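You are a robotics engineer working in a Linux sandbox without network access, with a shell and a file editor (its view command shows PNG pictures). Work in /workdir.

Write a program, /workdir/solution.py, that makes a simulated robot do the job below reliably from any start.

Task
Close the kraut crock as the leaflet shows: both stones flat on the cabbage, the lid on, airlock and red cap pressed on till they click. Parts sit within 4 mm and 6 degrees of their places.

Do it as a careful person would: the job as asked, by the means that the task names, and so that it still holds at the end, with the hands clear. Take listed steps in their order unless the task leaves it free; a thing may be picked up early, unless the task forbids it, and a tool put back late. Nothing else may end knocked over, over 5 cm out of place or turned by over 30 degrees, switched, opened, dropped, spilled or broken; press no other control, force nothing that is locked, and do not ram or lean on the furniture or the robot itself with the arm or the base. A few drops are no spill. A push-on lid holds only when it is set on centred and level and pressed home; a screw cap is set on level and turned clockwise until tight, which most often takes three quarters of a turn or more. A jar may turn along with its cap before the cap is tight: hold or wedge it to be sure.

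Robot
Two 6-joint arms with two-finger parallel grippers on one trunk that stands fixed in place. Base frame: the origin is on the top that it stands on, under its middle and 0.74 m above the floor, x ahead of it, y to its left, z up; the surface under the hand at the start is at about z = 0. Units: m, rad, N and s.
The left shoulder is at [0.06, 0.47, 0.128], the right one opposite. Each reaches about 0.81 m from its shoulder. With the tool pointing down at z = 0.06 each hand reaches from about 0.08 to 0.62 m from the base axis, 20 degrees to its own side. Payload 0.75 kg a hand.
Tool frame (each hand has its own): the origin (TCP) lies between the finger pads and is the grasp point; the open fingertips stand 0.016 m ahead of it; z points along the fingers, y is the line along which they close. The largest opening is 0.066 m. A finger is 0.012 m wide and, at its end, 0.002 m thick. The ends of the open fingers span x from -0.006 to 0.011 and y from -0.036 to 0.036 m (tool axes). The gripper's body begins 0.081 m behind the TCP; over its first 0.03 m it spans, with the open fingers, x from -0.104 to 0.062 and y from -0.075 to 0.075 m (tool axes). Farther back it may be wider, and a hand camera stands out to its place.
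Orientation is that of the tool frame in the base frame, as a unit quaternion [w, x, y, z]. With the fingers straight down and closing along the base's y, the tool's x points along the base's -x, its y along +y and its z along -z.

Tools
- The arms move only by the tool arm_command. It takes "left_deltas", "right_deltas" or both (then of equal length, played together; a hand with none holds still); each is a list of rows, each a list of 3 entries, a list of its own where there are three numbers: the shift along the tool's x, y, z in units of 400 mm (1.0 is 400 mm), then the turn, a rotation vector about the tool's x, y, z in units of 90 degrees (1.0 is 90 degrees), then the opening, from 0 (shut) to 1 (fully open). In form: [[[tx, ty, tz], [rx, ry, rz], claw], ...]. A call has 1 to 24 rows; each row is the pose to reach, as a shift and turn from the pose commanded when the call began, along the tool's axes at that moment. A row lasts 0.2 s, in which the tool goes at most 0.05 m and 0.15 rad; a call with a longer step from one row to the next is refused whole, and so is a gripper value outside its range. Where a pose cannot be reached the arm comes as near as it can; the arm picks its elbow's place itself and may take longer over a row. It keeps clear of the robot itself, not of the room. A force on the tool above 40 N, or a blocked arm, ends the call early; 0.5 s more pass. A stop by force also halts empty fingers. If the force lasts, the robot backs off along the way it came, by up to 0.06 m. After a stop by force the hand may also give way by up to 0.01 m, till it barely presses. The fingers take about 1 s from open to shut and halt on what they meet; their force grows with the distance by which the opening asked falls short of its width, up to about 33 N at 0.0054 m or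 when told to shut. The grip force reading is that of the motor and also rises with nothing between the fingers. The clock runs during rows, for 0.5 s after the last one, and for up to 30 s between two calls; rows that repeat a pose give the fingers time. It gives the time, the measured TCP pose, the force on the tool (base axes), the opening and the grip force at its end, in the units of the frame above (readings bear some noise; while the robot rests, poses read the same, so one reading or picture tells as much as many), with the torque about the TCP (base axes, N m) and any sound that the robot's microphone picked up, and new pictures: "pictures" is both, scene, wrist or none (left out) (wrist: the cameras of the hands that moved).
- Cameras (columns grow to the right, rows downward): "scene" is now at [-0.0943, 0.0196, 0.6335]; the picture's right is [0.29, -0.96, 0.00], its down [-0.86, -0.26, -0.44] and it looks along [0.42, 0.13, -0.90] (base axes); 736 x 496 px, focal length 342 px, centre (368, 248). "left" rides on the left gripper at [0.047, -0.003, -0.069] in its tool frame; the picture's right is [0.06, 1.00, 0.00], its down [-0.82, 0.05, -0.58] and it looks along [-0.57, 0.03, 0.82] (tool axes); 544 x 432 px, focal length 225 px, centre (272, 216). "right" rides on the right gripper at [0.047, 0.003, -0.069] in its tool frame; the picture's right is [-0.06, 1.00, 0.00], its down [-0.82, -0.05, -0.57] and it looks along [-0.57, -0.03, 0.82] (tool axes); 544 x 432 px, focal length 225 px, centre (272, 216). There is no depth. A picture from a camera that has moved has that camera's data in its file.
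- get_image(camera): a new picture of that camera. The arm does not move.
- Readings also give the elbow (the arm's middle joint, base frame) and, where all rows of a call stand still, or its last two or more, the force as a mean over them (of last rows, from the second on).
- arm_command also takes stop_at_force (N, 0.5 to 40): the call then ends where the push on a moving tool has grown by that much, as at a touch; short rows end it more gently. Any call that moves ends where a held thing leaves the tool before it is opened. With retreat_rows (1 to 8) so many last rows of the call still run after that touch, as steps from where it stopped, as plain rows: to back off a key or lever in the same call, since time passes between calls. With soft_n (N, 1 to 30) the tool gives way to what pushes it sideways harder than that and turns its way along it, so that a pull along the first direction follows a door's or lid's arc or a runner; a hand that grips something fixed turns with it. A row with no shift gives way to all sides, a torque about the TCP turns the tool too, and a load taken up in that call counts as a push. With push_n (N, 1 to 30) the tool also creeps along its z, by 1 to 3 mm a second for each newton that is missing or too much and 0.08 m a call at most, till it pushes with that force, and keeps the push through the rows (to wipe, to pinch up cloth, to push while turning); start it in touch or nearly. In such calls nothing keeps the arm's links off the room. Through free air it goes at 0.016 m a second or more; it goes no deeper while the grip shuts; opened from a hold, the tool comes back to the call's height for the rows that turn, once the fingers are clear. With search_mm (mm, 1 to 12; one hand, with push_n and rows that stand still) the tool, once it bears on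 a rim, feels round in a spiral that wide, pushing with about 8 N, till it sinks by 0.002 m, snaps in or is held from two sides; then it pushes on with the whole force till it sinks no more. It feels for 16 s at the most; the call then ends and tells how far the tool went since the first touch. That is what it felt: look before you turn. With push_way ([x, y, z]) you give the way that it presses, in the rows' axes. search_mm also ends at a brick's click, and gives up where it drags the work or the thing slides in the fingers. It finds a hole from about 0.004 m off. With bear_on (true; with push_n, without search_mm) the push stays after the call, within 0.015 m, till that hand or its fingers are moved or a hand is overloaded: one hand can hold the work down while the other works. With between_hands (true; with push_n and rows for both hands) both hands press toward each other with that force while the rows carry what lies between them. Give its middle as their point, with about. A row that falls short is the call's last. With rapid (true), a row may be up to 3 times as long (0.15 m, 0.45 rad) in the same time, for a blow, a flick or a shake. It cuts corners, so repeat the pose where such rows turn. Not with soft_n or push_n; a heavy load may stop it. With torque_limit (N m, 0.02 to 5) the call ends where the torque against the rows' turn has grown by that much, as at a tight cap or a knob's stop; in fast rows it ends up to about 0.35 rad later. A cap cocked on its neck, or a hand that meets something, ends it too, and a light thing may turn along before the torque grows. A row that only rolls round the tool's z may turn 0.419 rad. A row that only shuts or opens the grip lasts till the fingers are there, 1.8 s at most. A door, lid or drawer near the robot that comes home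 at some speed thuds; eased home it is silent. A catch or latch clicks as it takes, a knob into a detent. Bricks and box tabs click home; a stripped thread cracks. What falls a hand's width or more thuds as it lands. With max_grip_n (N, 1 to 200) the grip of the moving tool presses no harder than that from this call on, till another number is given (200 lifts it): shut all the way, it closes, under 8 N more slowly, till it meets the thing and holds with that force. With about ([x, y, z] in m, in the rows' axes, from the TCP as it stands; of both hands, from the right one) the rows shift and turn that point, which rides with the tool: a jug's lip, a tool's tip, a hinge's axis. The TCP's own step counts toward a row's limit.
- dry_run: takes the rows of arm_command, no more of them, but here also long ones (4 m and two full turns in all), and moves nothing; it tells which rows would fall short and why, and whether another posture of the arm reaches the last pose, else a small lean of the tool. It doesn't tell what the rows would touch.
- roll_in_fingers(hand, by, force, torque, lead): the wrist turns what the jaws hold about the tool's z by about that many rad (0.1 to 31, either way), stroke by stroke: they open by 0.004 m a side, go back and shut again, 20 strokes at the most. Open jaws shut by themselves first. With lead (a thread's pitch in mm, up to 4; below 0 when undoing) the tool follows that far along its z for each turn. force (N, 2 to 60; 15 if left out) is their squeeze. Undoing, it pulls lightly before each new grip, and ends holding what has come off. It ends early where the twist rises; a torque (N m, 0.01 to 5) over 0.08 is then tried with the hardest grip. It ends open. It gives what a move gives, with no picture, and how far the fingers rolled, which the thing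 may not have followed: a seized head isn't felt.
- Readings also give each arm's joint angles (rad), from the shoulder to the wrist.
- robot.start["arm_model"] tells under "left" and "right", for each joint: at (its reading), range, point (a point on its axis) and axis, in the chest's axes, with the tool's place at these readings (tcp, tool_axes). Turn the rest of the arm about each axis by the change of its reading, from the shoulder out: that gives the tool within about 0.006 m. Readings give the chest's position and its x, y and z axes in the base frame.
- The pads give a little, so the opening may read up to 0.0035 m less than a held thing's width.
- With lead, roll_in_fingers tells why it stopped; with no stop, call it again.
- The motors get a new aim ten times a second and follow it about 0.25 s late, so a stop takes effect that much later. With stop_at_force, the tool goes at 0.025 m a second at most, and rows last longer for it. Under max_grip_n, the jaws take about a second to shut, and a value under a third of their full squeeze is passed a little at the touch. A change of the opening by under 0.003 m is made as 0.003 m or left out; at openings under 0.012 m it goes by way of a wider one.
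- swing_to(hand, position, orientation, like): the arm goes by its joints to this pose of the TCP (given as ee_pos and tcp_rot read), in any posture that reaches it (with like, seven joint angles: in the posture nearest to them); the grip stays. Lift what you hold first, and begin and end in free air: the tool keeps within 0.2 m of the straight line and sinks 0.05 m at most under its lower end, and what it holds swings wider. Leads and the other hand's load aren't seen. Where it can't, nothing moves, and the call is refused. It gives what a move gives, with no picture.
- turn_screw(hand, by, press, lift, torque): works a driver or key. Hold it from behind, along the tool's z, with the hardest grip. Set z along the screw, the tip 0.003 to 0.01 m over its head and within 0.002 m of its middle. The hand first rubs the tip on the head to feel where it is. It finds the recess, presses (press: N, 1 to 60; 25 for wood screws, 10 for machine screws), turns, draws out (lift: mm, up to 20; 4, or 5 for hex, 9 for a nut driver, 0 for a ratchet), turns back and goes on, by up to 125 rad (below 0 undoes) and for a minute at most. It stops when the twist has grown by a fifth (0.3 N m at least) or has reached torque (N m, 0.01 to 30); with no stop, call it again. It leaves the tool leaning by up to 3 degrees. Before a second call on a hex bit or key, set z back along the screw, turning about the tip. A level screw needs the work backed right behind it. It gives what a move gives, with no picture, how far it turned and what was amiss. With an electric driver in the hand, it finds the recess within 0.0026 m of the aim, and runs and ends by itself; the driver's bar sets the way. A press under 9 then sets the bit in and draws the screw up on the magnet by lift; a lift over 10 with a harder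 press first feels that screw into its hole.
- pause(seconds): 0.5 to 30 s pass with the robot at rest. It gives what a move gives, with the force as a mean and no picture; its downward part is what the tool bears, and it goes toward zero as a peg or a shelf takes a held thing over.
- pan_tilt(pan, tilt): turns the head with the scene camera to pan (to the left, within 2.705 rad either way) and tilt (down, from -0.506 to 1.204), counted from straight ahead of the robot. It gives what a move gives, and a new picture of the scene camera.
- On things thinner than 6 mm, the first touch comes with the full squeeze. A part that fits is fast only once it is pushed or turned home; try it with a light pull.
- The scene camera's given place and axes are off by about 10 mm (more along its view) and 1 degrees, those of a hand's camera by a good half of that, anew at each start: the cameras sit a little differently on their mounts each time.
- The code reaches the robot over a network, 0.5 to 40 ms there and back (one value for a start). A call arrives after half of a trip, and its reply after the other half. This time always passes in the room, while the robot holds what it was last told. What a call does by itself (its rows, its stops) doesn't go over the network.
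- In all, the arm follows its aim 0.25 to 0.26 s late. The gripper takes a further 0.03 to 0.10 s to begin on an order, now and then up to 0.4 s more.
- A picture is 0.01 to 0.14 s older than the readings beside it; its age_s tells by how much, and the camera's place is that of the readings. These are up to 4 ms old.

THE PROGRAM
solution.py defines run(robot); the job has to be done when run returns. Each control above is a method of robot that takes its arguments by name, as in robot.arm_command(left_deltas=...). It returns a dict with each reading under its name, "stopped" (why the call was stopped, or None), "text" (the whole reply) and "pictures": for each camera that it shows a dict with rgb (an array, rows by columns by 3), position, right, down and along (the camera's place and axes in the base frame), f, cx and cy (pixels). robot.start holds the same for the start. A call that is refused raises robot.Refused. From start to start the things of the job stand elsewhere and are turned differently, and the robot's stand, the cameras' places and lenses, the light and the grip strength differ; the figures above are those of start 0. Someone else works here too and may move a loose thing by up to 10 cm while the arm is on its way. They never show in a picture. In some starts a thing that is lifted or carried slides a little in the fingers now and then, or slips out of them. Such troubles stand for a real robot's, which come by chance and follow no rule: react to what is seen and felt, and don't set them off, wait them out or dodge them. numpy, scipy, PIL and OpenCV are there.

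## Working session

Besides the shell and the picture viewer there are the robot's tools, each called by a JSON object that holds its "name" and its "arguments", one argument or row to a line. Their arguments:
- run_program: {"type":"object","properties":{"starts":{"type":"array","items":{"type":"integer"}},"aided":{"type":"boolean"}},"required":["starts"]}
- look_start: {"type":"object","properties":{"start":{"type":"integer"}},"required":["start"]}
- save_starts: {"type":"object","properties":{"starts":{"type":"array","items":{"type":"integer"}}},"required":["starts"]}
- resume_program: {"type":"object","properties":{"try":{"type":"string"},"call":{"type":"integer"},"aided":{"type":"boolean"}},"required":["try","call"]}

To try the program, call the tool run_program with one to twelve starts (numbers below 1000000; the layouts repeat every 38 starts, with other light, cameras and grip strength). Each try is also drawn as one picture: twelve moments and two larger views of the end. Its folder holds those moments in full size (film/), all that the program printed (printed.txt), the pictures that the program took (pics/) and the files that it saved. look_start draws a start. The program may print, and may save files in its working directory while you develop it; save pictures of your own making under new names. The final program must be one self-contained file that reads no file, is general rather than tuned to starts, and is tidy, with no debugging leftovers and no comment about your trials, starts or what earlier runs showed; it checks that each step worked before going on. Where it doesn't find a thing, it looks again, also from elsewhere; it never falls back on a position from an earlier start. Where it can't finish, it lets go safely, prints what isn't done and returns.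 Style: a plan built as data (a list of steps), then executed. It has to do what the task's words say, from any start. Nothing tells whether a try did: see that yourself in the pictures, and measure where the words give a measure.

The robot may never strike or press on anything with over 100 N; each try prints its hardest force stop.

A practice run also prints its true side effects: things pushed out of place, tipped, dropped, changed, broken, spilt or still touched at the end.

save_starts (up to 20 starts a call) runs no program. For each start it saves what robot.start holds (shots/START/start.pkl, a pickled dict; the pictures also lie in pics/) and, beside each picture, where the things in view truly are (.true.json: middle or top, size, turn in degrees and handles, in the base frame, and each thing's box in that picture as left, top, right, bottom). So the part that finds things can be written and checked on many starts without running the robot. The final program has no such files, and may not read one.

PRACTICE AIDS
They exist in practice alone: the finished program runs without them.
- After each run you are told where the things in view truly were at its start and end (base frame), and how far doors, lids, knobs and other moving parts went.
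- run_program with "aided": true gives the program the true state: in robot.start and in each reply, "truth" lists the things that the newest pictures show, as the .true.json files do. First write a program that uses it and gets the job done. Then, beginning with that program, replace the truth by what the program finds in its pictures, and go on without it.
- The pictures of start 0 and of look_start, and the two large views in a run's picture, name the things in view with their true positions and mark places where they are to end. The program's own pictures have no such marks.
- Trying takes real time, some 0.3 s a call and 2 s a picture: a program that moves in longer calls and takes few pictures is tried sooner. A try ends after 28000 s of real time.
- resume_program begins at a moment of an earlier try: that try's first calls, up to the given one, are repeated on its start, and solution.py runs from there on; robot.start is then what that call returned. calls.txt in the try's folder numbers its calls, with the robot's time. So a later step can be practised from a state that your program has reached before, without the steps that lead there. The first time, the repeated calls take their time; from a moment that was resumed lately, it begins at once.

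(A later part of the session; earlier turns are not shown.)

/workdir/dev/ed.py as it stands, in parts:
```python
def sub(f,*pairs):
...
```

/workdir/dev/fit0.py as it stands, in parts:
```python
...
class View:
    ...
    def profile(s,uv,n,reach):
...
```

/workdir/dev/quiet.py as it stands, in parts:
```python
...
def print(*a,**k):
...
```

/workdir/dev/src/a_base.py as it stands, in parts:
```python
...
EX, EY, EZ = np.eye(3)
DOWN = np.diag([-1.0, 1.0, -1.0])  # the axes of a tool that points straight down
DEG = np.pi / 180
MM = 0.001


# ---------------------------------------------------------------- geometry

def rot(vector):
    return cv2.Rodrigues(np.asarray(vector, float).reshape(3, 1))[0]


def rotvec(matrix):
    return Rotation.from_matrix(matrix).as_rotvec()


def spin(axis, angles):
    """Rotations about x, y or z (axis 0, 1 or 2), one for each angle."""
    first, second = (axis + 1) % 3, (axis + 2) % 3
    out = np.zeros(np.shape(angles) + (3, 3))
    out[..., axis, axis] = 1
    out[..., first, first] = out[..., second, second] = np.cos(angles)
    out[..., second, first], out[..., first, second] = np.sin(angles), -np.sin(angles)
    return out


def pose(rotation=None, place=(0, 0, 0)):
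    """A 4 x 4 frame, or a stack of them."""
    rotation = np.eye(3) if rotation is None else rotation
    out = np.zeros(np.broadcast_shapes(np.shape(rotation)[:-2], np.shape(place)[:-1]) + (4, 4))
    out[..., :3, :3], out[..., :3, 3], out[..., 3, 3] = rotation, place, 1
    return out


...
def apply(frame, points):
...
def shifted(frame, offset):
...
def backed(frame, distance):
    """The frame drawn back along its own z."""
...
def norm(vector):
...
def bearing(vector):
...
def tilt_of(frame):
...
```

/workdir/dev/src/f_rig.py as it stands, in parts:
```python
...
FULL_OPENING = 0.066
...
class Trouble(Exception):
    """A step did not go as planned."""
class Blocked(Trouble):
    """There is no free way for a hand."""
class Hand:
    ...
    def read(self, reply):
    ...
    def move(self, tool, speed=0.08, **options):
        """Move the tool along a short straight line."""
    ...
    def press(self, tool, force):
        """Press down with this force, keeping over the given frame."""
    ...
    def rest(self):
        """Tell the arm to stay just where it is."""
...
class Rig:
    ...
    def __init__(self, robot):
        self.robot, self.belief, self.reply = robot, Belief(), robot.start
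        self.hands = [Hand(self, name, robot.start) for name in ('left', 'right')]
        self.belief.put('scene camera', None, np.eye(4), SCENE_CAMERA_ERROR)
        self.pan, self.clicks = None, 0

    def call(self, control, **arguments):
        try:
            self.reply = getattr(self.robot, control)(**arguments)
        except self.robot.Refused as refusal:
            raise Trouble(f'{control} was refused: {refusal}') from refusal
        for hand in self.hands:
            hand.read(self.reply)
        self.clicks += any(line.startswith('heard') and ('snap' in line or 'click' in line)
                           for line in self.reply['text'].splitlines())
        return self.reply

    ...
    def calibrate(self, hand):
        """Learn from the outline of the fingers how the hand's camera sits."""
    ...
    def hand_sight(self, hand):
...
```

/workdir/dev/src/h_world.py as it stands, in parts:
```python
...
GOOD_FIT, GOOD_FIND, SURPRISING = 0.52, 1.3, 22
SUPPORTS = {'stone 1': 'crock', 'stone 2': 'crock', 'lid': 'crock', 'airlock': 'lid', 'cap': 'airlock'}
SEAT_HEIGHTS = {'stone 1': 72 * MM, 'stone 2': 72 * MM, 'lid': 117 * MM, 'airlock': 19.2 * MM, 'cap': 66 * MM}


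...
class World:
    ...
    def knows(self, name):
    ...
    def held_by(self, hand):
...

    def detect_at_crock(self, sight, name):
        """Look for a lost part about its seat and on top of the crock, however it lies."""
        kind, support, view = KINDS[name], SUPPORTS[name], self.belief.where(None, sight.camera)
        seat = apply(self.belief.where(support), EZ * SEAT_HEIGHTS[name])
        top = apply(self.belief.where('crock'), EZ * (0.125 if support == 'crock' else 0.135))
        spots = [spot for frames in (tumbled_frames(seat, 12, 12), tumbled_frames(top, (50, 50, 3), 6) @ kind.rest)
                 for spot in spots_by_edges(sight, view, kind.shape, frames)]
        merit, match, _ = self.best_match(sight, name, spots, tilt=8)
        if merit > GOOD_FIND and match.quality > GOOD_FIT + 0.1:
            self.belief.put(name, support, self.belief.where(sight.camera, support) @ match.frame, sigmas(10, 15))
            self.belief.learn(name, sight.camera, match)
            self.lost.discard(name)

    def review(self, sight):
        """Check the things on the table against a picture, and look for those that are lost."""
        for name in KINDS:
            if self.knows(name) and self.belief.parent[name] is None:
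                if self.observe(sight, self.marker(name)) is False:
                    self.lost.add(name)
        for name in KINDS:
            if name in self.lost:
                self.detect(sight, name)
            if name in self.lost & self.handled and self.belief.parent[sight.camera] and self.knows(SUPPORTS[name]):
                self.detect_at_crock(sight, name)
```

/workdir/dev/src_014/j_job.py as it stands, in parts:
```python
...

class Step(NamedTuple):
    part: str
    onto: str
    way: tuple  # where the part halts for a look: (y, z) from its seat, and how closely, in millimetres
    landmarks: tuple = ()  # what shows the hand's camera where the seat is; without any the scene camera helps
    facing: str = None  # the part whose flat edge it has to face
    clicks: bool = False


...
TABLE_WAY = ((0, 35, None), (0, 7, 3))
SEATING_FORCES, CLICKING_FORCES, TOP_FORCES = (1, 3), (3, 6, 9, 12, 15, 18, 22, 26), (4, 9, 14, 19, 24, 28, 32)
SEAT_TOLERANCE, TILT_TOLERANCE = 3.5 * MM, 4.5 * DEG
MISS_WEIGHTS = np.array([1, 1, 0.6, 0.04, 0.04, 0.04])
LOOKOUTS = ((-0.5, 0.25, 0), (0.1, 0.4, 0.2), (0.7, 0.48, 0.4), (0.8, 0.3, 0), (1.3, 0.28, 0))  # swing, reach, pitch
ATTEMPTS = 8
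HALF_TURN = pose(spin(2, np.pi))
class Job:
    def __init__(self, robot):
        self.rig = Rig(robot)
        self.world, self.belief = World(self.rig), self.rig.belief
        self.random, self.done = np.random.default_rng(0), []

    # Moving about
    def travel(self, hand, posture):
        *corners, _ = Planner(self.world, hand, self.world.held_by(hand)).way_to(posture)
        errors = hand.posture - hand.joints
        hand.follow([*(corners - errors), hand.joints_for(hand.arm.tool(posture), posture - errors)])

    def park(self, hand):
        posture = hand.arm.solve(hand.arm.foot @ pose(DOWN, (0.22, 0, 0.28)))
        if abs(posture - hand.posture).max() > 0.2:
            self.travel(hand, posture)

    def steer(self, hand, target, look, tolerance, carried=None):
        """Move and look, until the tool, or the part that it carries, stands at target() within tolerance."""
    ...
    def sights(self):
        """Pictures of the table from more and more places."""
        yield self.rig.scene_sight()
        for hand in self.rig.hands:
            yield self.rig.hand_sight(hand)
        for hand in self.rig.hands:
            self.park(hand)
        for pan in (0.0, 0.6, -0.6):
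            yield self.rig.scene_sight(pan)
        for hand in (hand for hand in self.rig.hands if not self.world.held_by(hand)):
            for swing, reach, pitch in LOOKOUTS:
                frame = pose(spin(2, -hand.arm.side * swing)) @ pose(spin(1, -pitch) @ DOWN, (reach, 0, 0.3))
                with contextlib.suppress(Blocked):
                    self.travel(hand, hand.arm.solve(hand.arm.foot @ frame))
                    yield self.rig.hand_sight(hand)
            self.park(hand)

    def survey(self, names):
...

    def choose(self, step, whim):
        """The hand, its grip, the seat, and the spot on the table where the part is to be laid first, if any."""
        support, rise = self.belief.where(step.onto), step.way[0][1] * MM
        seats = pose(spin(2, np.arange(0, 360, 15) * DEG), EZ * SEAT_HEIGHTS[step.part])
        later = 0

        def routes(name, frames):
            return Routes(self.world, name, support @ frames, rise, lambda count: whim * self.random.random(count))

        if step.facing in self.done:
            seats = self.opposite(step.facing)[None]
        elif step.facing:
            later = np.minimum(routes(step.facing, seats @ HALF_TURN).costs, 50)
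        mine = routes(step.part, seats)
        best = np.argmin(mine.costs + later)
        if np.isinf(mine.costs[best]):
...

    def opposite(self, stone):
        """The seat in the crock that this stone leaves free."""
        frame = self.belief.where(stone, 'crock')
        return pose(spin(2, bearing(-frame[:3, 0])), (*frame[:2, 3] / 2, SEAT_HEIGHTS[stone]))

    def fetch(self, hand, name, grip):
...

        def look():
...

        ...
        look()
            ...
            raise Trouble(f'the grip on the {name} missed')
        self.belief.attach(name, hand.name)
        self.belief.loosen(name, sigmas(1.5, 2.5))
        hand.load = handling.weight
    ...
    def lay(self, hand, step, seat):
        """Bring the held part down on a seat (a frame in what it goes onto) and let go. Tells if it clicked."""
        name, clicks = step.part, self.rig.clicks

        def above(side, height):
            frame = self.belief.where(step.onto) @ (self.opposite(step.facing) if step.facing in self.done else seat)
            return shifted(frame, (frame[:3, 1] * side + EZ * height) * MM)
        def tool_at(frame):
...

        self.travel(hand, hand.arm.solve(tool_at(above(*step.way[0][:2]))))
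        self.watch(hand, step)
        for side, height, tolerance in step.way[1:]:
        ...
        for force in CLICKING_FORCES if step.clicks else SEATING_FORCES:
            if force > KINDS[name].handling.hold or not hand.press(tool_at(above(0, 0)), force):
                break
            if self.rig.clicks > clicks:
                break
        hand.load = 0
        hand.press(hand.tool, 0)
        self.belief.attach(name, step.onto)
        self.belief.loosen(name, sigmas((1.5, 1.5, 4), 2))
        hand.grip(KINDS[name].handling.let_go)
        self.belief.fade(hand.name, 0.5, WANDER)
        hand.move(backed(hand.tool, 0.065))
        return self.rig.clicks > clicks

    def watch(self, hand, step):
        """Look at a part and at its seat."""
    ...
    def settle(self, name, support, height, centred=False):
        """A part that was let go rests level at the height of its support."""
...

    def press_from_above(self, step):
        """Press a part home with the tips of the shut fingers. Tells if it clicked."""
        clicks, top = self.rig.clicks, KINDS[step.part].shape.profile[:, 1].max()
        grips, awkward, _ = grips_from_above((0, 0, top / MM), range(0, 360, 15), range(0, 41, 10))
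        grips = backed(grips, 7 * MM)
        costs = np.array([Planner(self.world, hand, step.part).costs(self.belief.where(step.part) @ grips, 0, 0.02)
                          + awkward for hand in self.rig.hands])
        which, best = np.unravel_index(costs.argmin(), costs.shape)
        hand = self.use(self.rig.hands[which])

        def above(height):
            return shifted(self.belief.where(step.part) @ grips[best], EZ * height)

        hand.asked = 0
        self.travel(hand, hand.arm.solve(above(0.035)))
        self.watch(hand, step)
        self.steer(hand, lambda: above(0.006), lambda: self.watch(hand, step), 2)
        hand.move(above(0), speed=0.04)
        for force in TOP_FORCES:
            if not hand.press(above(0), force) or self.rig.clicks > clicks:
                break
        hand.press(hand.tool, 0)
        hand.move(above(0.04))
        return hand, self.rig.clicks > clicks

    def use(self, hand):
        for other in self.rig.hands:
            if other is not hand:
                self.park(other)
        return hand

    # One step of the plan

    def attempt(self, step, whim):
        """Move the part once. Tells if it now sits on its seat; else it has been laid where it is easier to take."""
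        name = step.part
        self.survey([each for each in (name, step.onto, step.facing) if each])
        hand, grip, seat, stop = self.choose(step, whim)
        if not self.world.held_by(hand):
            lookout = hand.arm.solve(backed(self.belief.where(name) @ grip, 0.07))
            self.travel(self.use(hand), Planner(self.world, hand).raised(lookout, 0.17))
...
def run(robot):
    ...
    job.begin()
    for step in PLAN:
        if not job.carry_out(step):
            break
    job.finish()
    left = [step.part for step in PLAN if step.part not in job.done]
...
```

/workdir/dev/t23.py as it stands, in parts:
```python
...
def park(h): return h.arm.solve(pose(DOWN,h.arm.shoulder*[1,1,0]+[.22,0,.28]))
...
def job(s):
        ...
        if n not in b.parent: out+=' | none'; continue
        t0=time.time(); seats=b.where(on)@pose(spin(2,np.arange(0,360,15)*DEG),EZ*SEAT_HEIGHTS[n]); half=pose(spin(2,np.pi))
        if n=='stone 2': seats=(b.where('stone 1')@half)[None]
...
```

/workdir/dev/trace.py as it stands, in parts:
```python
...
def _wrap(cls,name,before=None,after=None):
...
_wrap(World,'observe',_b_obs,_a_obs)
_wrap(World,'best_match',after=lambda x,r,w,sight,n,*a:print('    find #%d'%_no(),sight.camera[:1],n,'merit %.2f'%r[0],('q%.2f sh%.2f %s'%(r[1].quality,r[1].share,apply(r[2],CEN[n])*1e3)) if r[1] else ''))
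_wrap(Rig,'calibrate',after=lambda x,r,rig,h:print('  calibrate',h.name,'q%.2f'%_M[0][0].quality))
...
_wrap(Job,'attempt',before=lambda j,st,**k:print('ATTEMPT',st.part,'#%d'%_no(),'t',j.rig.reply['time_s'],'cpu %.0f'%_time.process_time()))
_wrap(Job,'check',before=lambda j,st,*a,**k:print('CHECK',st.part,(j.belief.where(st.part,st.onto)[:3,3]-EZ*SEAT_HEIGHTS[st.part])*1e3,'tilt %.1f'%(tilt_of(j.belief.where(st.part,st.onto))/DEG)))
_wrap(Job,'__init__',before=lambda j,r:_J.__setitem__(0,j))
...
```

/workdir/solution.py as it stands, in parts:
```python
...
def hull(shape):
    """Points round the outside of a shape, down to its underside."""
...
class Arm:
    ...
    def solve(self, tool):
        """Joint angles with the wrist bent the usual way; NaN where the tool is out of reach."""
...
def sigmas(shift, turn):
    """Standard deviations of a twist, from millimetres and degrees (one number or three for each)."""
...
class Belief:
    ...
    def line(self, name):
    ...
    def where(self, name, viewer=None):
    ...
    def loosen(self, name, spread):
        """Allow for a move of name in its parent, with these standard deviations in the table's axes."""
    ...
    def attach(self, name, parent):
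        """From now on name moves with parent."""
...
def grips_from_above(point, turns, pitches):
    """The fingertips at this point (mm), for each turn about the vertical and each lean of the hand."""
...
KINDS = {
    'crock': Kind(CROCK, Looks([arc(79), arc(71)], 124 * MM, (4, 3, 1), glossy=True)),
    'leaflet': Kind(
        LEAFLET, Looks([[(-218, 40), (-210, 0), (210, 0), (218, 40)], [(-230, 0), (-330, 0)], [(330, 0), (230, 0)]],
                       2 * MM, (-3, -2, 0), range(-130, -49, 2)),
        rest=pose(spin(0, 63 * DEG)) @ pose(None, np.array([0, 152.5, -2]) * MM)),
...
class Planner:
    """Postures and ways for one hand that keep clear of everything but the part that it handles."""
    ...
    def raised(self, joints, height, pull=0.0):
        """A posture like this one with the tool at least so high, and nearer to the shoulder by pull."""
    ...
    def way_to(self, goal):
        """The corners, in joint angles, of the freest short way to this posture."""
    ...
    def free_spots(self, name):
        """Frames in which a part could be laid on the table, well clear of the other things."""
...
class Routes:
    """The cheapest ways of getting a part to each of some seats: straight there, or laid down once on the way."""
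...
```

```bash
cd /workdir/dev; python - <<'E'
from ed import sub
s=open('src/j_job.py').read()
i=s.index('class Step'); j=s.index('SEATING_FORCES,')
s=s[:i]+s[j:]
open('src/j_job.py','w').write(s)
sub('src/a_base.py','''MM = 0.001

''','''MM = 0.001


# ---------------------------------------------------------------- the plan

class Step(NamedTuple):
    part: str
    onto: str  # None for the table
    height: float  # of the seat, above the underside of what the part goes onto
    way: tuple  # where the part halts for a look: (y, z) from its seat, and how closely, in millimetres
    landmarks: tuple = ()  # what shows the hand's camera where the seat is; without any the scene camera helps
    facing: str = None  # the part whose flat edge it has to face
    clicks: bool = False


STONE_WAY = ((-6, 85, None), (-6, 60, 2.5), (-1, 21, 1.5), (0, 5, 1.5))
LID_WAY = ((0, 40, None), (0, 14, 1.5))
AIRLOCK_WAY = ((45, 38, None), (0, 26, 1.2), (0, 17, 1.5), (0, 10, None))
CAP_WAY = ((0, 40, None), (0, 15, 1.2), (0, 7, None))
TABLE_WAY = ((0, 35, None), (0, 7, 3))

PLAN = [
    Step('stone 1', 'crock', 72 * MM, STONE_WAY, landmarks=('crock',), facing='stone 2'),
    Step('stone 2', 'crock', 72 * MM, STONE_WAY, landmarks=('crock', 'stone 1'), facing='stone 1'),
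    Step('lid', 'crock', 117 * MM, LID_WAY),
    Step('airlock', 'lid', 19.2 * MM, AIRLOCK_WAY, landmarks=('lid',), clicks=True),
    Step('cap', 'airlock', 66 * MM, CAP_WAY, landmarks=('lid', 'airlock'), clicks=True),
]

''')
sub('src/h_world.py',
'''SUPPORTS = {'stone 1': 'crock', 'stone 2': 'crock', 'lid': 'crock', 'airlock': 'lid', 'cap': 'airlock'}
SEAT_HEIGHTS = {'stone 1': 72 * MM, 'stone 2': 72 * MM, 'lid': 117 * MM, 'airlock': 19.2 * MM, 'cap': 66 * MM}
''','',
'''    def detect_at_crock(self, sight, name):''','''    def detect_at_crock(self, sight, step):''',
'''        kind, support, view = KINDS[name], SUPPORTS[name], self.belief.where(None, sight.camera)
        seat = apply(self.belief.where(support), EZ * SEAT_HEIGHTS[name])
''','''        name, kind, support, view = step.part, KINDS[step.part], step.onto, self.belief.where(None, sight.camera)
        seat = apply(self.belief.where(support), EZ * step.height)
''',
'''            if name in self.lost & self.handled and self.belief.parent[sight.camera] and self.knows(SUPPORTS[name]):
                self.detect_at_crock(sight, name)
''','''        for step in PLAN:
            if step.part in self.lost & self.handled and self.knows(step.onto) and self.belief.parent[sight.camera]:
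                self.detect_at_crock(sight, step)
''')
sub('src/j_job.py',
'''SEAT_TOLERANCE, TILT_TOLERANCE = 3.5 * MM, 4.5 * DEG
''','''SIDE_TOLERANCE, LEVEL_TOLERANCE, UNPRESSED = 3.5 * MM, 4.5 * MM, 9 * MM
''',
'''LOOKOUTS = ((-0.5, 0.25, 0), (0.1, 0.4, 0.2), (0.7, 0.48, 0.4), (0.8, 0.3, 0), (1.3, 0.28, 0))  # swing, reach, pitch
''','''LOOKOUTS = [(x, side * y, 0.24) for side in (1, -1) for x, y in ((0.3, 0.55), (0.45, 0.25), (0.25, 0.2), (0.05, 0.2))]
''',
'''        self.random, self.done = np.random.default_rng(0), []
''','''        self.done, self.busy = [], None
''',
'''self.world.held_by(hand)).way_to(posture)''','''self.world.held_by(hand), other_at_home=False).way_to(posture)''',
'''        posture = hand.arm.solve(hand.arm.foot @ pose(DOWN, (0.22, 0, 0.28)))
        if abs(posture - hand.posture).max() > 0.2:
            self.travel(hand, posture)
''','''        if abs(hand.home - hand.posture).max() > 0.2:
            self.travel(hand, hand.home)

    def use(self, hand, tool):
        """Make room for a hand that is about to work with its tool at this frame."""
        self.busy = hand, hand.arm.solve(tool)
        for other in self.rig.hands:
            if other is not hand:
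                self.park(other)
        return hand

    def reach_over(self, point, part=None):
        """The empty hand, and the frame of its tool, that best put the shut fingertips on this point."""
        tools, awkward, _ = grips_from_above(np.divide(point, MM), range(0, 360, 15), range(0, 41, 10))
        tools = backed(tools, 7 * MM)
        hands = [hand for hand in self.rig.hands if not self.world.held_by(hand)]
        costs = np.array([Planner(self.world, hand, part).costs(tools, 0, 0.02) + awkward for hand in hands])
        if np.isinf(costs).all():
            raise Blocked('no hand gets there')
        which, best = np.unravel_index(costs.argmin(), costs.shape)
        return self.use(hands[which], tools[best]), tools[best]
''',
'''        for hand in (hand for hand in self.rig.hands if not self.world.held_by(hand)):
            for swing, reach, pitch in LOOKOUTS:
                frame = pose(spin(2, -hand.arm.side * swing)) @ pose(spin(1, -pitch) @ DOWN, (reach, 0, 0.3))
                with contextlib.suppress(Blocked):
                    self.travel(hand, hand.arm.solve(hand.arm.foot @ frame))
                    yield self.rig.hand_sight(hand)
            self.park(hand)
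''','''        over_crock = apply(self.belief.where('crock'), [0.19 * EZ, 0.26 * EZ]) if self.world.knows('crock') else []
        for point in (*over_crock, *LOOKOUTS):
            with contextlib.suppress(Blocked):
                hand, tool = self.reach_over(point)
                hand.asked = FULL_OPENING
                self.travel(hand, hand.arm.solve(tool))
                yield self.rig.hand_sight(hand)
''',
'''    def choose(self, step, whim):''','''    def choose(self, step):''',
'''EZ * SEAT_HEIGHTS[step.part])
        later = 0

        def routes(name, frames):
            return Routes(self.world, name, support @ frames, rise, lambda count: whim * self.random.random(count))

        if step.facing in self.done:
            seats = self.opposite(step.facing)[None]
        elif step.facing:
            later = np.minimum(routes(step.facing, seats @ HALF_TURN).costs, 50)
        mine = routes(step.part, seats)
''','''EZ * step.height)
        later = 0
        if step.facing in self.done:
            seats = self.opposite(step)[None]
        elif step.facing:
            later = np.minimum(Routes(self.world, step.facing, support @ seats @ HALF_TURN, rise).costs, 50)
        mine = Routes(self.world, step.part, support @ seats, rise)
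''',
'''    def opposite(self, stone):
        """The seat in the crock that this stone leaves free."""
        frame = self.belief.where(stone, 'crock')
        return pose(spin(2, bearing(-frame[:3, 0])), (*frame[:2, 3] / 2, SEAT_HEIGHTS[stone]))
''','''    def opposite(self, step):
        """The seat in the crock that the other stone leaves free."""
        frame = self.belief.where(step.facing, step.onto)
        return pose(spin(2, bearing(-frame[:3, 0])), (*frame[:2, 3] / 2, step.height))
''',
''' and let go. Tells if it clicked."""
        name, clicks = step.part, self.rig.clicks
''',''' and let go."""
        name = step.part
''',
'''(self.opposite(step.facing) if step''','''(self.opposite(step) if step''',
'''        self.travel(hand, hand.arm.solve(tool_at(above(*step.way[0][:2]))))
''','''        self.travel(self.use(hand, tool_at(above(0, 0))), hand.arm.solve(tool_at(above(*step.way[0][:2]))))
''',
'''            if force > KINDS[name].handling.hold or not hand.press(tool_at(above(0, 0)), force):
                break
            if self.rig.clicks > clicks:
                break
        hand.load = 0
        hand.press(hand.tool, 0)
        self.belief.attach(name, step.onto)
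        self.belief.loosen(name, sigmas((1.5, 1.5, 4), 2))
''','''            if force > KINDS[name].handling.hold or not hand.press(tool_at(above(0, 0)), force) or self.rig.clicked:
                break
        self.belief.attach(name, step.onto)
        self.belief.loosen(name, sigmas((1.5, 1.5, 4), 2))
        hand.load = 0
        hand.press(hand.tool, 0)
''',
'''        hand.move(backed(hand.tool, 0.065))
        return self.rig.clicks > clicks
''','''        hand.move(backed(hand.tool, 0.065))
''',
'''        self.belief.attach(name, hand.name)
''','''        self.world.handled.add(name)
        self.belief.attach(name, hand.name)
''')
s=open('src/j_job.py').read()
s=s[:s.index('    def press_from_above')]+'''    def press_from_above(self, step):
        """Press a part home with the tips of the shut fingers."""
        top = EZ * KINDS[step.part].shape.profile[:, 1].max()
        first = apply(self.belief.where(step.part), top)
        hand, tool = self.reach_over(first, step.part)

        def above(height):
            return shifted(tool, apply(self.belief.where(step.part), top) - first + EZ * height)

        hand.asked = 0
        self.travel(hand, hand.arm.solve(above(0.035)))
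        self.watch(hand, step)
        self.steer(hand, lambda: above(0.006), lambda: self.watch(hand, step), 2)
        hand.move(above(0), speed=0.04)
        for force in TOP_FORCES:
            if not hand.press(above(0), force) or self.rig.clicked:
                break
        hand.press(hand.tool, 0)
        hand.move(above(0.04))

    # One step of the plan

    def seated(self, hand, step):
        """Look whether a part that is not held sits on its seat; one that clicks may still stand a little high."""
        self.watch(hand, step)
        frame = shifted(self.belief.where(step.part, step.onto), -EZ * step.height)
        heights = apply(frame, hull(KINDS[step.part].shape) * [1, 1, 0])[:, 2]
        return norm(frame[:2, 3]) < SIDE_TOLERANCE and abs(heights).max() < LEVEL_TOLERANCE + UNPRESSED * step.clicks

    def attempt(self, step):
        """Move the part once. Tells if it now sits on its seat; else it has been laid where it is easier to take."""
        name = step.part
        self.survey([each for each in (name, step.onto, step.facing) if each])
        hand, grip, seat, stop = self.choose(step)
        if not self.world.held_by(hand):
            tool = self.belief.where(name) @ grip
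            self.travel(self.use(hand, tool), Planner(self.world, hand).raised(hand.arm.solve(backed(tool, 0.07)), 0.17))
            self.world.review(self.rig.hand_sight(hand))
            if not self.world.knows(name):
                raise Trouble(f'the {name} is not seen where it should be')
            if self.belief.parent[name] == step.onto and not step.clicks and self.seated(hand, step):
                return True
            hand, grip, seat, stop = self.choose(step)
            self.fetch(self.use(hand, self.belief.where(name) @ grip), name, grip)
        if stop is not None:
            self.lay_aside(hand, name, stop)
            return False
        self.lay(hand, step, seat)
        if step.clicks and self.rig.clicked:
            return True
        if not self.seated(hand, step):
            raise Trouble(f'the {name} does not sit right')
        if step.clicks:
            self.press_from_above(step)
            if not self.rig.clicked:
                raise Trouble(f'the {name} did not click')
        return True

    def lay_aside(self, hand, name, spot):
        self.lay(hand, Step(name, None, 0, TABLE_WAY), spot)
        self.settle(name, None, 0)

    def recover(self):
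        """Bring the hands into free air after a step that went wrong."""
        if self.busy and np.isfinite(self.busy[1]).all():
            self.busy[0].shunned.append(self.busy[1])
        for hand in self.rig.hands:
            name = self.world.held_by(hand)
            if name and hand.opening < KINDS[name].handling.width - 8 * MM:
                self.settle(name, None, 0)
                self.world.lost.add(name)
                name, hand.load = None, 0
            hand.rest()
            if name:
                hand.move(shifted(hand.tool, EZ * 0.03))
            elif hand.tool[2, 3] < 0.26:
                hand.grip(hand.asked or hand.opening + 10 * MM)
                hand.move(backed(hand.tool, 0.05))

    def carry_out(self, step):
        self.rig.clicked = False
        for hand in self.rig.hands:
            hand.shunned.clear()
        for _ in range(ATTEMPTS):
            self.busy = None
            try:
                seated = self.attempt(step)
            except Trouble as trouble:
                print(f'{step.part}: {trouble}')
                seated = step.clicks and self.rig.clicked and self.belief.parent.get(step.part) == step.onto
                with contextlib.suppress(Trouble):
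                    self.recover()
            if seated:
                self.settle(step.part, step.onto, step.height, centred=step.clicks)
                self.done.append(step.part)
                return True
        return False

    def begin(self):
        for hand in self.rig.hands:
            with contextlib.suppress(Trouble):
                known = self.rig.calibrate(hand)
                self.park(hand)
                if not known:
                    self.rig.calibrate(hand)

    def finish(self):
        """Lay down what is still held and draw the hands clear."""
        for hand in self.rig.hands:
            name = self.world.held_by(hand)
            if name:
                planner = Planner(self.world, hand, name)
                spots = planner.free_spots(name)
                costs = planner.costs(spots @ self.belief.where(hand.name, name), FULL_OPENING, 0.04)
                for spot in spots[np.argsort(costs)[:3]]:
                    with contextlib.suppress(Trouble):
                        if self.world.held_by(hand):
                            self.lay_aside(hand, name, spot)
            with contextlib.suppress(Trouble):
                self.park(hand)


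def run(robot):
    job = Job(robot)
    job.begin()
    for step in PLAN:
        if not job.carry_out(step):
            break
    job.finish()
    left = [step.part for step in PLAN if step.part not in job.done]
    print('Not done: ' + ', '.join(left) if left else 'The crock is closed.')
'''
open('src/j_job.py','w').write(s)
sub('src/f_rig.py','self.pan, self.clicks = None, 0','self.pan, self.clicked = None, False',
'''        self.clicks += any(line.startswith('heard') and ('snap' in line or 'click' in line)
                           for line''','''        self.clicked |= any(line.startswith('heard') and ('snap' in line or 'click' in line)
                            for line''')
sub('trace.py',"""_wrap(Job,'check',before=lambda j,st,*a,**k:print('CHECK',st.part,(j.belief.where(st.part,st.onto)[:3,3]-EZ*SEAT_HEIGHTS[st.part])*1e3,'tilt %.1f'%(tilt_of(j.belief.where(st.part,st.onto))/DEG)))""",
"""_wrap(Job,'seated',after=lambda x,r,j,h,st:print('CHECK',st.part,(j.belief.where(st.part,st.onto)[:3,3]-EZ*st.height)*1e3,'tilt %.1f'%(np.arccos(min(1,j.belief.where(st.part,st.onto)[2,2]))/DEG)))""",
"after=lambda x,r,w,sight,n,*a:print('    find","after=lambda x,r,w,sight,n,*a,**k:print('    find")
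E
sed -i 's/EZ\*SEAT_HEIGHTS\[n\]/EZ*[p.height for p in PLAN if p.part==n][0]/' t23.py
./build.sh dbg.py trace.py quiet.py; python -m pyflakes ../solution.py 2>&1 | head
```

```text
python3.13: No module named pyflakes
```

{"name": "run_program", "arguments": {
  "starts": [2,3,5,7,10,14,20,24,25,28,31,37],
  "aided": true
}}

```text
start 2: the program ran to its end; ended at 367 s after 222 calls; force stops 0; side effects: none; picture: runs/016_start2/film.png
truly, at the start (base frame, m): kraut crock middle [0.28, 0.017, 0.063], turned 178.0 degrees; weight stone middle [0.374, 0.223, 0.017], turned 75.0 degrees; weight stone middle [0.19, 0.304, 0.017], turned 145.0 degrees; crock lid middle [0.238, -0.224, 0.02], turned -35.0 degrees; airlock middle [0.381, -0.47, 0.016], turned 107.0 degrees; airlock cap middle [0.164, -0.384, 0.007], turned 4.0 degrees; kraut crock leaflet middle [0.612, 0.099, 0.133], turned -80.0 degrees; drilled block middle [0.343, -0.383, 0.014], turned -86.0 degrees
truly, at the end (base frame, m): kraut crock middle [0.28, 0.017, 0.063], turned 178.0 degrees; crock lid middle [0.279, 0.016, 0.137], turned -122.0 degrees; airlock middle [0.279, 0.016, 0.174], turned -70.0 degrees; airlock cap middle [0.279, 0.016, 0.209], turned -150.0 degrees; drilled block middle [0.343, -0.383, 0.014], turned -86.0 degrees
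The crock is closed.

start 3: the program ran to its end; ended at 286 s after 183 calls; force stops 0; side effects: none; picture: runs/016_start3/film.png
truly, at the start (base frame, m): kraut crock middle [0.427, -0.036, 0.063], turned -67.0 degrees; weight stone middle [0.115, 0.011, 0.017], turned -95.0 degrees; weight stone middle [0.408, 0.346, 0.017], turned 101.0 degrees; crock lid middle [0.165, -0.287, 0.02], turned 21.0 degrees; airlock middle [0.32, -0.209, 0.016], turned -18.0 degrees; airlock cap middle [0.34, -0.312, 0.007], turned 42.0 degrees; kraut crock leaflet middle [0.654, -0.016, 0.133], turned -89.0 degrees; drilled block middle [0.348, -0.443, 0.014], turned -84.0 degrees
truly, at the end (base frame, m): kraut crock middle [0.427, -0.036, 0.063], turned -67.0 degrees; crock lid middle [0.428, -0.037, 0.137], turned 159.0 degrees; airlock middle [0.428, -0.037, 0.174], turned -81.0 degrees; airlock cap middle [0.428, -0.037, 0.209], turned 176.0 degrees; drilled block middle [0.348, -0.443, 0.014], turned -84.0 degrees
The crock is closed.

start 5: the program ran to its end; ended at 453 s after 285 calls; force stops 0; side effects: none; picture: runs/016_start5/film.png
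truly, at the start (base frame, m): kraut crock middle [0.271, 0.089, 0.063], turned -104.0 degrees; weight stone middle [0.349, 0.24, 0.017], turned -11.0 degrees; weight stone middle [0.311, 0.386, 0.017], turned 8.0 degrees; crock lid middle [0.202, -0.11, 0.02], turned 4.0 degrees; airlock middle [0.17, -0.36, 0.016], turned 107.0 degrees; airlock cap middle [0.361, -0.129, 0.007], turned -88.0 degrees; drilled block middle [0.284, -0.278, 0.014], turned -91.0 degrees; kraut crock leaflet middle [0.639, 0.024, 0.133], turned -84.0 degrees
truly, at the end (base frame, m): kraut crock middle [0.271, 0.089, 0.063], turned -104.0 degrees; crock lid middle [0.271, 0.087, 0.137], turned 77.0 degrees; airlock middle [0.271, 0.087, 0.174], turned -68.0 degrees; airlock cap middle [0.271, 0.087, 0.209], turned -117.0 degrees; drilled block middle [0.284, -0.278, 0.014], turned -91.0 degrees
The crock is closed.

start 7: the program ran to its end; ended at 282 s after 185 calls; force stops 0; side effects: none; picture: runs/016_start7/film.png
truly, at the start (base frame, m): kraut crock middle [0.346, -0.01, 0.063], turned -79.0 degrees; weight stone middle [0.081, 0.135, 0.017], turned 121.0 degrees; weight stone middle [0.369, 0.173, 0.017], turned -179.0 degrees; crock lid middle [0.312, -0.259, 0.02], turned 158.0 degrees; airlock middle [0.036, -0.265, 0.016], turned -13.0 degrees; airlock cap middle [0.113, -0.137, 0.007], turned 78.0 degrees; kraut crock leaflet middle [0.599, 0.0, 0.133], turned -89.0 degrees; drilled block middle [0.293, -0.439, 0.014], turned -87.0 degrees
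truly, at the end (base frame, m): kraut crock middle [0.346, -0.01, 0.063], turned -79.0 degrees; weight stone middle [0.316, -0.027, 0.089], turned 121.0 degrees; weight stone middle [0.376, 0.008, 0.089], turned -60.0 degrees; crock lid middle [0.346, -0.01, 0.137], turned 85.0 degrees; airlock middle [0.346, -0.01, 0.174], turned 180.0 degrees; airlock cap middle [0.346, -0.01, 0.209], turned -41.0 degrees; drilled block middle [0.293, -0.439, 0.014], turned -87.0 degrees
The crock is closed.

start 10: the program ran to its end; ended at 321 s after 193 calls; force stops 0; side effects: none; picture: runs/016_start10/film.png
truly, at the start (base frame, m): kraut crock middle [0.272, -0.054, 0.063], turned -174.0 degrees; weight stone middle [0.433, 0.142, 0.017], turned -15.0 degrees; weight stone middle [0.257, 0.291, 0.017], turned -53.0 degrees; crock lid middle [0.423, -0.263, 0.02], turned -106.0 degrees; airlock middle [0.158, -0.228, 0.016], turned -125.0 degrees; airlock cap middle [0.083, -0.251, 0.007], turned 82.0 degrees; drilled block middle [0.312, -0.431, 0.014], turned -90.0 degrees; kraut crock leaflet middle [0.657, -0.102, 0.133], turned -95.0 degrees
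truly, at the end (base frame, m): kraut crock middle [0.272, -0.054, 0.063], turned -174.0 degrees; crock lid middle [0.272, -0.053, 0.137], turned -165.0 degrees; airlock middle [0.272, -0.053, 0.174], turned 47.0 degrees; airlock cap middle [0.272, -0.053, 0.209], turned -172.0 degrees; drilled block middle [0.312, -0.431, 0.014], turned -90.0 degrees
The crock is closed.

start 14: the program ran to its end; ended at 340 s after 209 calls; force stops 0; side effects: none; picture: runs/016_start14/film.png
truly, at the start (base frame, m): kraut crock middle [0.334, -0.109, 0.063], turned -158.0 degrees; weight stone middle [0.15, 0.105, 0.017], turned -56.0 degrees; weight stone middle [0.197, 0.33, 0.017], turned -24.0 degrees; crock lid middle [0.117, -0.274, 0.02], turned 18.0 degrees; airlock middle [0.256, -0.297, 0.016], turned -91.0 degrees; airlock cap middle [0.471, -0.31, 0.007], turned 119.0 degrees; kraut crock leaflet middle [0.581, 0.077, 0.133], turned -68.0 degrees; drilled block middle [0.345, -0.418, 0.014], turned -84.0 degrees
truly, at the end (base frame, m): kraut crock middle [0.334, -0.109, 0.063], turned -158.0 degrees; crock lid middle [0.334, -0.109, 0.137], turned 114.0 degrees; airlock middle [0.334, -0.109, 0.174], turned -22.0 degrees; airlock cap middle [0.334, -0.109, 0.209], turned -168.0 degrees; drilled block middle [0.345, -0.418, 0.014], turned -84.0 degrees
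The crock is closed.

start 20: the program ran to its end; ended at 268 s after 171 calls; force stops 0; side effects: none; picture: runs/016_start20/film.png
truly, at the start (base frame, m): kraut crock middle [0.297, -0.066, 0.063], turned 41.0 degrees; weight stone middle [0.342, 0.179, 0.017], turned -75.0 degrees; weight stone middle [0.158, 0.269, 0.017], turned -32.0 degrees; crock lid middle [0.293, -0.303, 0.02], turned -93.0 degrees; airlock middle [0.104, -0.183, 0.016], turned 39.0 degrees; airlock cap middle [0.067, -0.342, 0.007], turned 33.0 degrees; kraut crock leaflet middle [0.56, -0.007, 0.133], turned -74.0 degrees; drilled block middle [0.31, -0.458, 0.014], turned -86.0 degrees
truly, at the end (base frame, m): kraut crock middle [0.297, -0.066, 0.063], turned 41.0 degrees; weight stone middle [0.321, -0.04, 0.089], turned -46.0 degrees; weight stone middle [0.269, -0.09, 0.089], turned 134.0 degrees; crock lid middle [0.298, -0.068, 0.137], turned 43.0 degrees; airlock middle [0.298, -0.068, 0.174], turned -58.0 degrees; airlock cap middle [0.298, -0.068, 0.209], turned 154.0 degrees; drilled block middle [0.31, -0.458, 0.014], turned -86.0 degrees
The crock is closed.

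start 24: the program ran to its end; ended at 290 s after 183 calls; force stops 0; side effects: none; picture: runs/016_start24/film.png
truly, at the start (base frame, m): kraut crock middle [0.251, 0.007, 0.063], turned -1.0 degrees; weight stone middle [0.098, 0.278, 0.017], turned 12.0 degrees; weight stone middle [0.328, 0.365, 0.017], turned 120.0 degrees; crock lid middle [0.432, -0.138, 0.02], turned -12.0 degrees; airlock middle [0.168, -0.363, 0.016], turned 75.0 degrees; airlock cap middle [0.199, -0.185, 0.007], turned 129.0 degrees; drilled block middle [0.282, -0.352, 0.014], turned -109.0 degrees; kraut crock leaflet middle [0.652, -0.018, 0.133], turned -93.0 degrees
truly, at the end (base frame, m): kraut crock middle [0.251, 0.007, 0.063], turned -1.0 degrees; weight stone middle [0.22, -0.01, 0.089], turned 120.0 degrees; weight stone middle [0.281, 0.026, 0.089], turned -59.0 degrees; crock lid middle [0.251, 0.008, 0.137], turned -26.0 degrees; airlock middle [0.168, -0.363, 0.016], turned 75.0 degrees; airlock cap middle [0.199, -0.185, 0.007], turned 129.0 degrees; drilled block middle [0.282, -0.352, 0.014], turned -109.0 degrees
Not done: airlock, cap

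start 25: the program ran to its end; ended at 254 s after 165 calls; force stops 0; side effects: none; picture: runs/016_start25/film.png
truly, at the start (base frame, m): kraut crock middle [0.187, 0.119, 0.063], turned -86.0 degrees; weight stone middle [0.047, 0.312, 0.017], turned 164.0 degrees; weight stone middle [0.295, 0.359, 0.017], turned 129.0 degrees; crock lid middle [0.217, -0.102, 0.02], turned -93.0 degrees; airlock middle [0.307, -0.248, 0.016], turned -96.0 degrees; airlock cap middle [0.026, -0.26, 0.007], turned -67.0 degrees; kraut crock leaflet middle [0.563, 0.119, 0.133], turned -85.0 degrees; drilled block middle [0.236, -0.24, 0.014], turned -96.0 degrees
truly, at the end (base frame, m): kraut crock middle [0.187, 0.119, 0.063], turned -86.0 degrees; crock lid middle [0.188, 0.118, 0.137], turned -33.0 degrees; airlock middle [0.188, 0.118, 0.174], turned -74.0 degrees; airlock cap middle [0.188, 0.118, 0.209], turned 38.0 degrees; drilled block middle [0.236, -0.24, 0.014], turned -96.0 degrees
The crock is closed.

start 28: the program ran to its end; ended at 557 s after 367 calls; force stops 0; side effects: none; picture: runs/016_start28/film.png
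truly, at the start (base frame, m): kraut crock middle [0.304, -0.093, 0.063], turned -97.0 degrees; weight stone middle [0.184, 0.104, 0.017], turned -149.0 degrees; weight stone middle [0.221, 0.267, 0.017], turned 34.0 degrees; crock lid middle [0.396, -0.327, 0.02], turned -68.0 degrees; airlock middle [0.099, -0.26, 0.016], turned -106.0 degrees; airlock cap middle [0.173, -0.403, 0.007], turned -88.0 degrees; kraut crock leaflet middle [0.596, -0.102, 0.133], turned -80.0 degrees; drilled block middle [0.315, -0.486, 0.014], turned -83.0 degrees
truly, at the end (base frame, m): kraut crock middle [0.304, -0.093, 0.063], turned -97.0 degrees; crock lid middle [0.306, -0.094, 0.137], turned 83.0 degrees; airlock middle [0.306, -0.094, 0.174], turned 2.0 degrees; airlock cap middle [0.306, -0.095, 0.219], turned 114.0 degrees; drilled block middle [0.315, -0.486, 0.014], turned -83.0 degrees
Not done: cap

start 31: the program ran to its end; ended at 317 s after 208 calls; force stops 0; side effects: none; picture: runs/016_start31/film.png
truly, at the start (base frame, m): kraut crock middle [0.413, -0.009, 0.063], turned 90.0 degrees; weight stone middle [0.211, -0.086, 0.017], turned -67.0 degrees; weight stone middle [0.401, -0.299, 0.017], turned -55.0 degrees; crock lid middle [0.062, 0.199, 0.02], turned 166.0 degrees; airlock middle [0.235, 0.205, 0.016], turned 78.0 degrees; airlock cap middle [0.356, 0.355, 0.007], turned 136.0 degrees; drilled block middle [0.167, 0.358, 0.014], turned 94.0 degrees
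truly, at the end (base frame, m): kraut crock middle [0.413, -0.009, 0.063], turned 90.0 degrees; crock lid middle [0.412, -0.009, 0.137], turned -45.0 degrees; airlock middle [0.412, -0.009, 0.174], turned 165.0 degrees; airlock cap middle [0.412, -0.009, 0.209], turned -164.0 degrees; drilled block middle [0.167, 0.358, 0.014], turned 94.0 degrees
The crock is closed.

start 37: the program ran to its end; ended at 332 s after 201 calls; force stops 0; side effects: none; picture: runs/016_start37/film.png
truly, at the start (base frame, m): kraut crock middle [0.192, -0.049, 0.063], turned 69.0 degrees; weight stone middle [0.305, 0.255, 0.017], turned -86.0 degrees; weight stone middle [0.103, 0.326, 0.017], turned 7.0 degrees; crock lid middle [0.161, -0.271, 0.02], turned 16.0 degrees; airlock middle [0.261, -0.502, 0.016], turned -55.0 degrees; airlock cap middle [0.214, -0.414, 0.007], turned 76.0 degrees; kraut crock leaflet middle [0.513, -0.15, 0.133], turned -85.0 degrees; drilled block middle [0.344, -0.447, 0.014], turned -62.0 degrees
truly, at the end (base frame, m): kraut crock middle [0.192, -0.049, 0.063], turned 69.0 degrees; weight stone middle [0.222, -0.029, 0.089], turned -61.0 degrees; weight stone middle [0.161, -0.063, 0.089], turned 119.0 degrees; crock lid middle [0.193, -0.051, 0.137], turned 180.0 degrees; airlock middle [0.193, -0.051, 0.174], turned -164.0 degrees; airlock cap middle [0.193, -0.051, 0.209], turned -28.0 degrees; drilled block middle [0.344, -0.447, 0.014], turned -62.0 degrees; kraut crock leaflet middle [0.513, -0.15, 0.133], turned -85.0 degrees
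The crock is closed.
```

```bash
cd /workdir/dev; python summ.py 016 | cut -c1-200
```

```text
016_start2 s1[0.6 -0.1 0.8]t1.3 s2[-1.6 1.6 -0.]t0.3 lid[-1.2 -0.7 -0.1]t0.9 snap@15 
      #136 arm_command None ["right hand out of reach, approached as far as the arm can: row 3 (row 3: the arm woul 
     #136 cap: the right arm fell short
      #148 arm_command None ["right hand out of reach, approached as far as the arm can: row 3 (row 3: the arm woul 
     #148 cap: the right arm fell short
     RELAY cap[-0.3 -0.6 -1.1]t0.7 snap@24 OK
016_start3 s1[-0.6 -0.3 0.2]t0.5 
     #42 stone 2: the stone 2 is not seen where it should be
     s2[1.3 0.4 0.]t0.1 lid[-1. 0.1 0.4]t0.6 snap@18 cap[-0.8 -0.6 -0.7]t0.8 snap@24 OK
016_start5 s1[0.3 0.9 -0.4]t0.4 s2[-0.7 -0.9 -0.2]t0.6 lid[-1. -1. 1.3]t1.0 RELAY 
      #106 arm_command None ["right hand out of reach, approached as far as the arm can: row 5 (row 5: the arm woul 
      #108 arm_command None ["right hand out of reach, approached as far as the arm can: row 2 (row 2: the arm woul 
      #114 arm_command None ["right hand out of reach, approached as far as the arm can: row 2 (row 2: the arm woul 
     #114 airlock: the right arm fell short
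     RELAY 
      #125 arm_command None ["right hand out of reach, approached as far as the arm can: row 4 (row 4: the arm woul 
      #127 arm_command None ["right hand out of reach, approached as far as the arm can: row 2 (row 2: the arm woul 
     #127 airlock: the right arm fell short
     RELAY 
      #138 arm_command None ["right hand out of reach, approached as far as the arm can: row 6 (row 6: the arm woul 
      #146 arm_command None ["right hand out of reach, approached as far as the arm can: row 2 (row 2: the arm woul 
     #146 airlock: the right arm fell short
     RELAY 
      #156 arm_command None ["right hand out of reach, approached as far as the arm can: row 3 (row 3: the arm woul 
     #156 airlock: the right arm fell short
     RELAY 
      #169 arm_command None ["right hand out of reach, approached as far as the arm can: row 1 (row 1: the arm woul 
     #169 airlock: the right arm fell short
     RELAY 
      #182 arm_command None ["right hand out of reach, approached as far as the arm can: row 5 (row 5: the arm woul snap@18 cap[-0.6 -0.7 -0.2]t0.2 snap@19 OK
016_start7 s1[0.8 -0.8 -0.9]t1.1 s2[2.1 0.1 0.5]t1.7 lid[-2.1 1. 1.8]t0.7 snap@18 cap[-0.1 -0.5 -1.]t0.3 snap@24 OK
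016_start10 s1[0.1 0.8 -0.3]t0.3 s2[-0.6 0.6 0.5]t1.2 lid[-1.1 0.9 0.7]t0.5 RELAY snap@18 snap@15 OK
016_start14 s1[2. -1.1 0.5]t0.3 s2[-0. 0.4 -0.7]t0.9 lid[-0.1 0.8 -0.2]t0.5 RELAY thud#146 
     #146 airlock: the left hand was stopped: stopped in row 10 (left hand): the held thing left the tool; the commanded pose is n
     snap@18 snap@15 OK
016_start20 s1[-2.7 0.2 -0.5]t0.4 s2[0.1 0. -0.2]t0.4 lid[-0.7 0.4 -0.2]t0.8 snap@18 snap@15 OK
016_start24 s1[0.3 -0.5 -0.1]t0.7 s2[-0.4 -0.4 1.2]t1.3 lid[-1.9 0.9 0.5]t1.1 
      #103 arm_command None ["right hand out of reach, approached as far as the arm can: row 5 (row 5: the arm woul 
      #105 arm_command None ["right hand out of reach, approached as far as the arm can: row 3 (row 3: the arm woul 
     #105 airlock: the right arm fell short
     RELAY 
      #115 arm_command None ["right hand out of reach, approached as far as the arm can: row 1 (row 1: the arm woul 
     #115 airlock: the right arm fell short
     RELAY 
      #124 arm_command None ["right hand out of reach, approached as far as the arm can: row 5 (row 5: the arm woul 
      #126 arm_command None ["right hand out of reach, approached as far as the arm can: row 2 (row 2: the arm woul 
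     #126 airlock: the right arm fell short
     RELAY 
      #134 arm_command None ["right hand out of reach, approached as far as the arm can: row 4 (row 4: the arm woul 
      #136 arm_command None ["right hand out of reach, approached as far as the arm can: row 3 (row 3: the arm woul 
     #136 airlock: the right arm fell short
      #147 arm_command None ["right hand out of reach, approached as far as the arm can: row 1 (row 1: the arm woul 
     #147 airlock: the right arm fell short
     RELAY 
      #157 arm_command None ["right hand out of reach, approached as far as the arm can: row 3 (row 3: the arm woul 
     #157 airlock: the right arm fell short
     RELAY 
      #168 arm_command None ["right hand out of reach, approached as far as the arm can: row 3 (row 3: the arm woul 
     #168 airlock: the right arm fell short
     RELAY 
      #176 arm_command None ["right hand out of reach, approached as far as the arm can: row 5 (row 5: the arm woul 
      #178 arm_command None ["right hand out of reach, approached as far as the arm can: row 3 (row 3: the arm woul 
     #178 airlock: the right arm fell short
     #183 Not done: airlock, cap
    
016_start25 s1[0.3 -0.9 0.]t0.9 s2[-1.6 -0.4 0.8]t0.4 lid[-0.8 -0.1 0.9]t0.3 snap@15 snap@15 OK
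016_start28 s1[-0.9 0.9 -0.1]t0.6 s2[0.9 1.7 0.3]t1.5 lid[0.5 -0.3 -0.1]t0.3 
      #105 arm_command None ['right hand out of reach, approached as far as the arm can: row 13 (row 13: joint 5 at 
     #105 airlock: the right arm fell short
     #114 airlock: the airlock is not seen where it should be
     snap@15 
      #158 arm_command None ["right hand out of reach, approached as far as the arm can: row 2 (row 2: the arm woul 
     #158 cap: the right arm fell short
      #166 arm_command None ["right hand out of reach, approached as far as the arm can: row 4 (row 4: the arm woul 
      #168 arm_command None ["right hand out of reach, approached as far as the arm can: row 2 (row 2: the arm woul 
     #168 cap: the right arm fell short
      #177 arm_command None ["right hand out of reach, approached as far as the arm can: row 4 (row 4: the arm woul 
      #179 arm_command None ["right hand out of reach, approached as far as the arm can: row 2 (row 2: the arm woul 
     #179 cap: the right arm fell short
      #189 arm_command None ["right hand out of reach, approached as far as the arm can: row 4 (row 4: the arm woul 
      #191 arm_command None ["right hand out of reach, approached as far as the arm can: row 3 (row 3: the arm woul 
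     #191 cap: the right arm fell short
     thud#209 
     #209 cap: the right hand was stopped: stopped in row 12 (right hand): the held thing left the tool; the commanded pose is now
     cap[0.4 1.1 8.6]t0.4 
     #260 cap: the cap did not click
     cap[0.5 1.2 4.7]t1.6 
     #313 cap: the cap did not click
     cap[1. -0.1 8.8]t1.1 
     #364 cap: the cap did not click
     #367 Not done: cap
    
016_start31 s1[-0.1 0.8 -0.9]t1.1 
     #63 stone 2: the right hand does not get to its place
     s2[0.8 2.1 0.9]t1.1 lid[-1.1 -0.7 2.]t0.2 snap@22 cap[-0.5 -0.2 -1.]t0.2 snap@24 OK
016_start37 s1[0.5 1.5 -0.5]t0.8 s2[-0.6 1.6 0.7]t0.8 lid[-3. 0.6 1.3]t0.1 snap@15 
      #155 arm_command stopped in row 6 (right hand): the held thing left the tool; the commanded pose is now the m 
     #155 cap: the right hand was stopped: stopped in row 6 (right hand): the held thing left the tool; the commanded pose is now 
     cap[-0.2 -0.5 -2.3]t0.7 snap@24 OK
```

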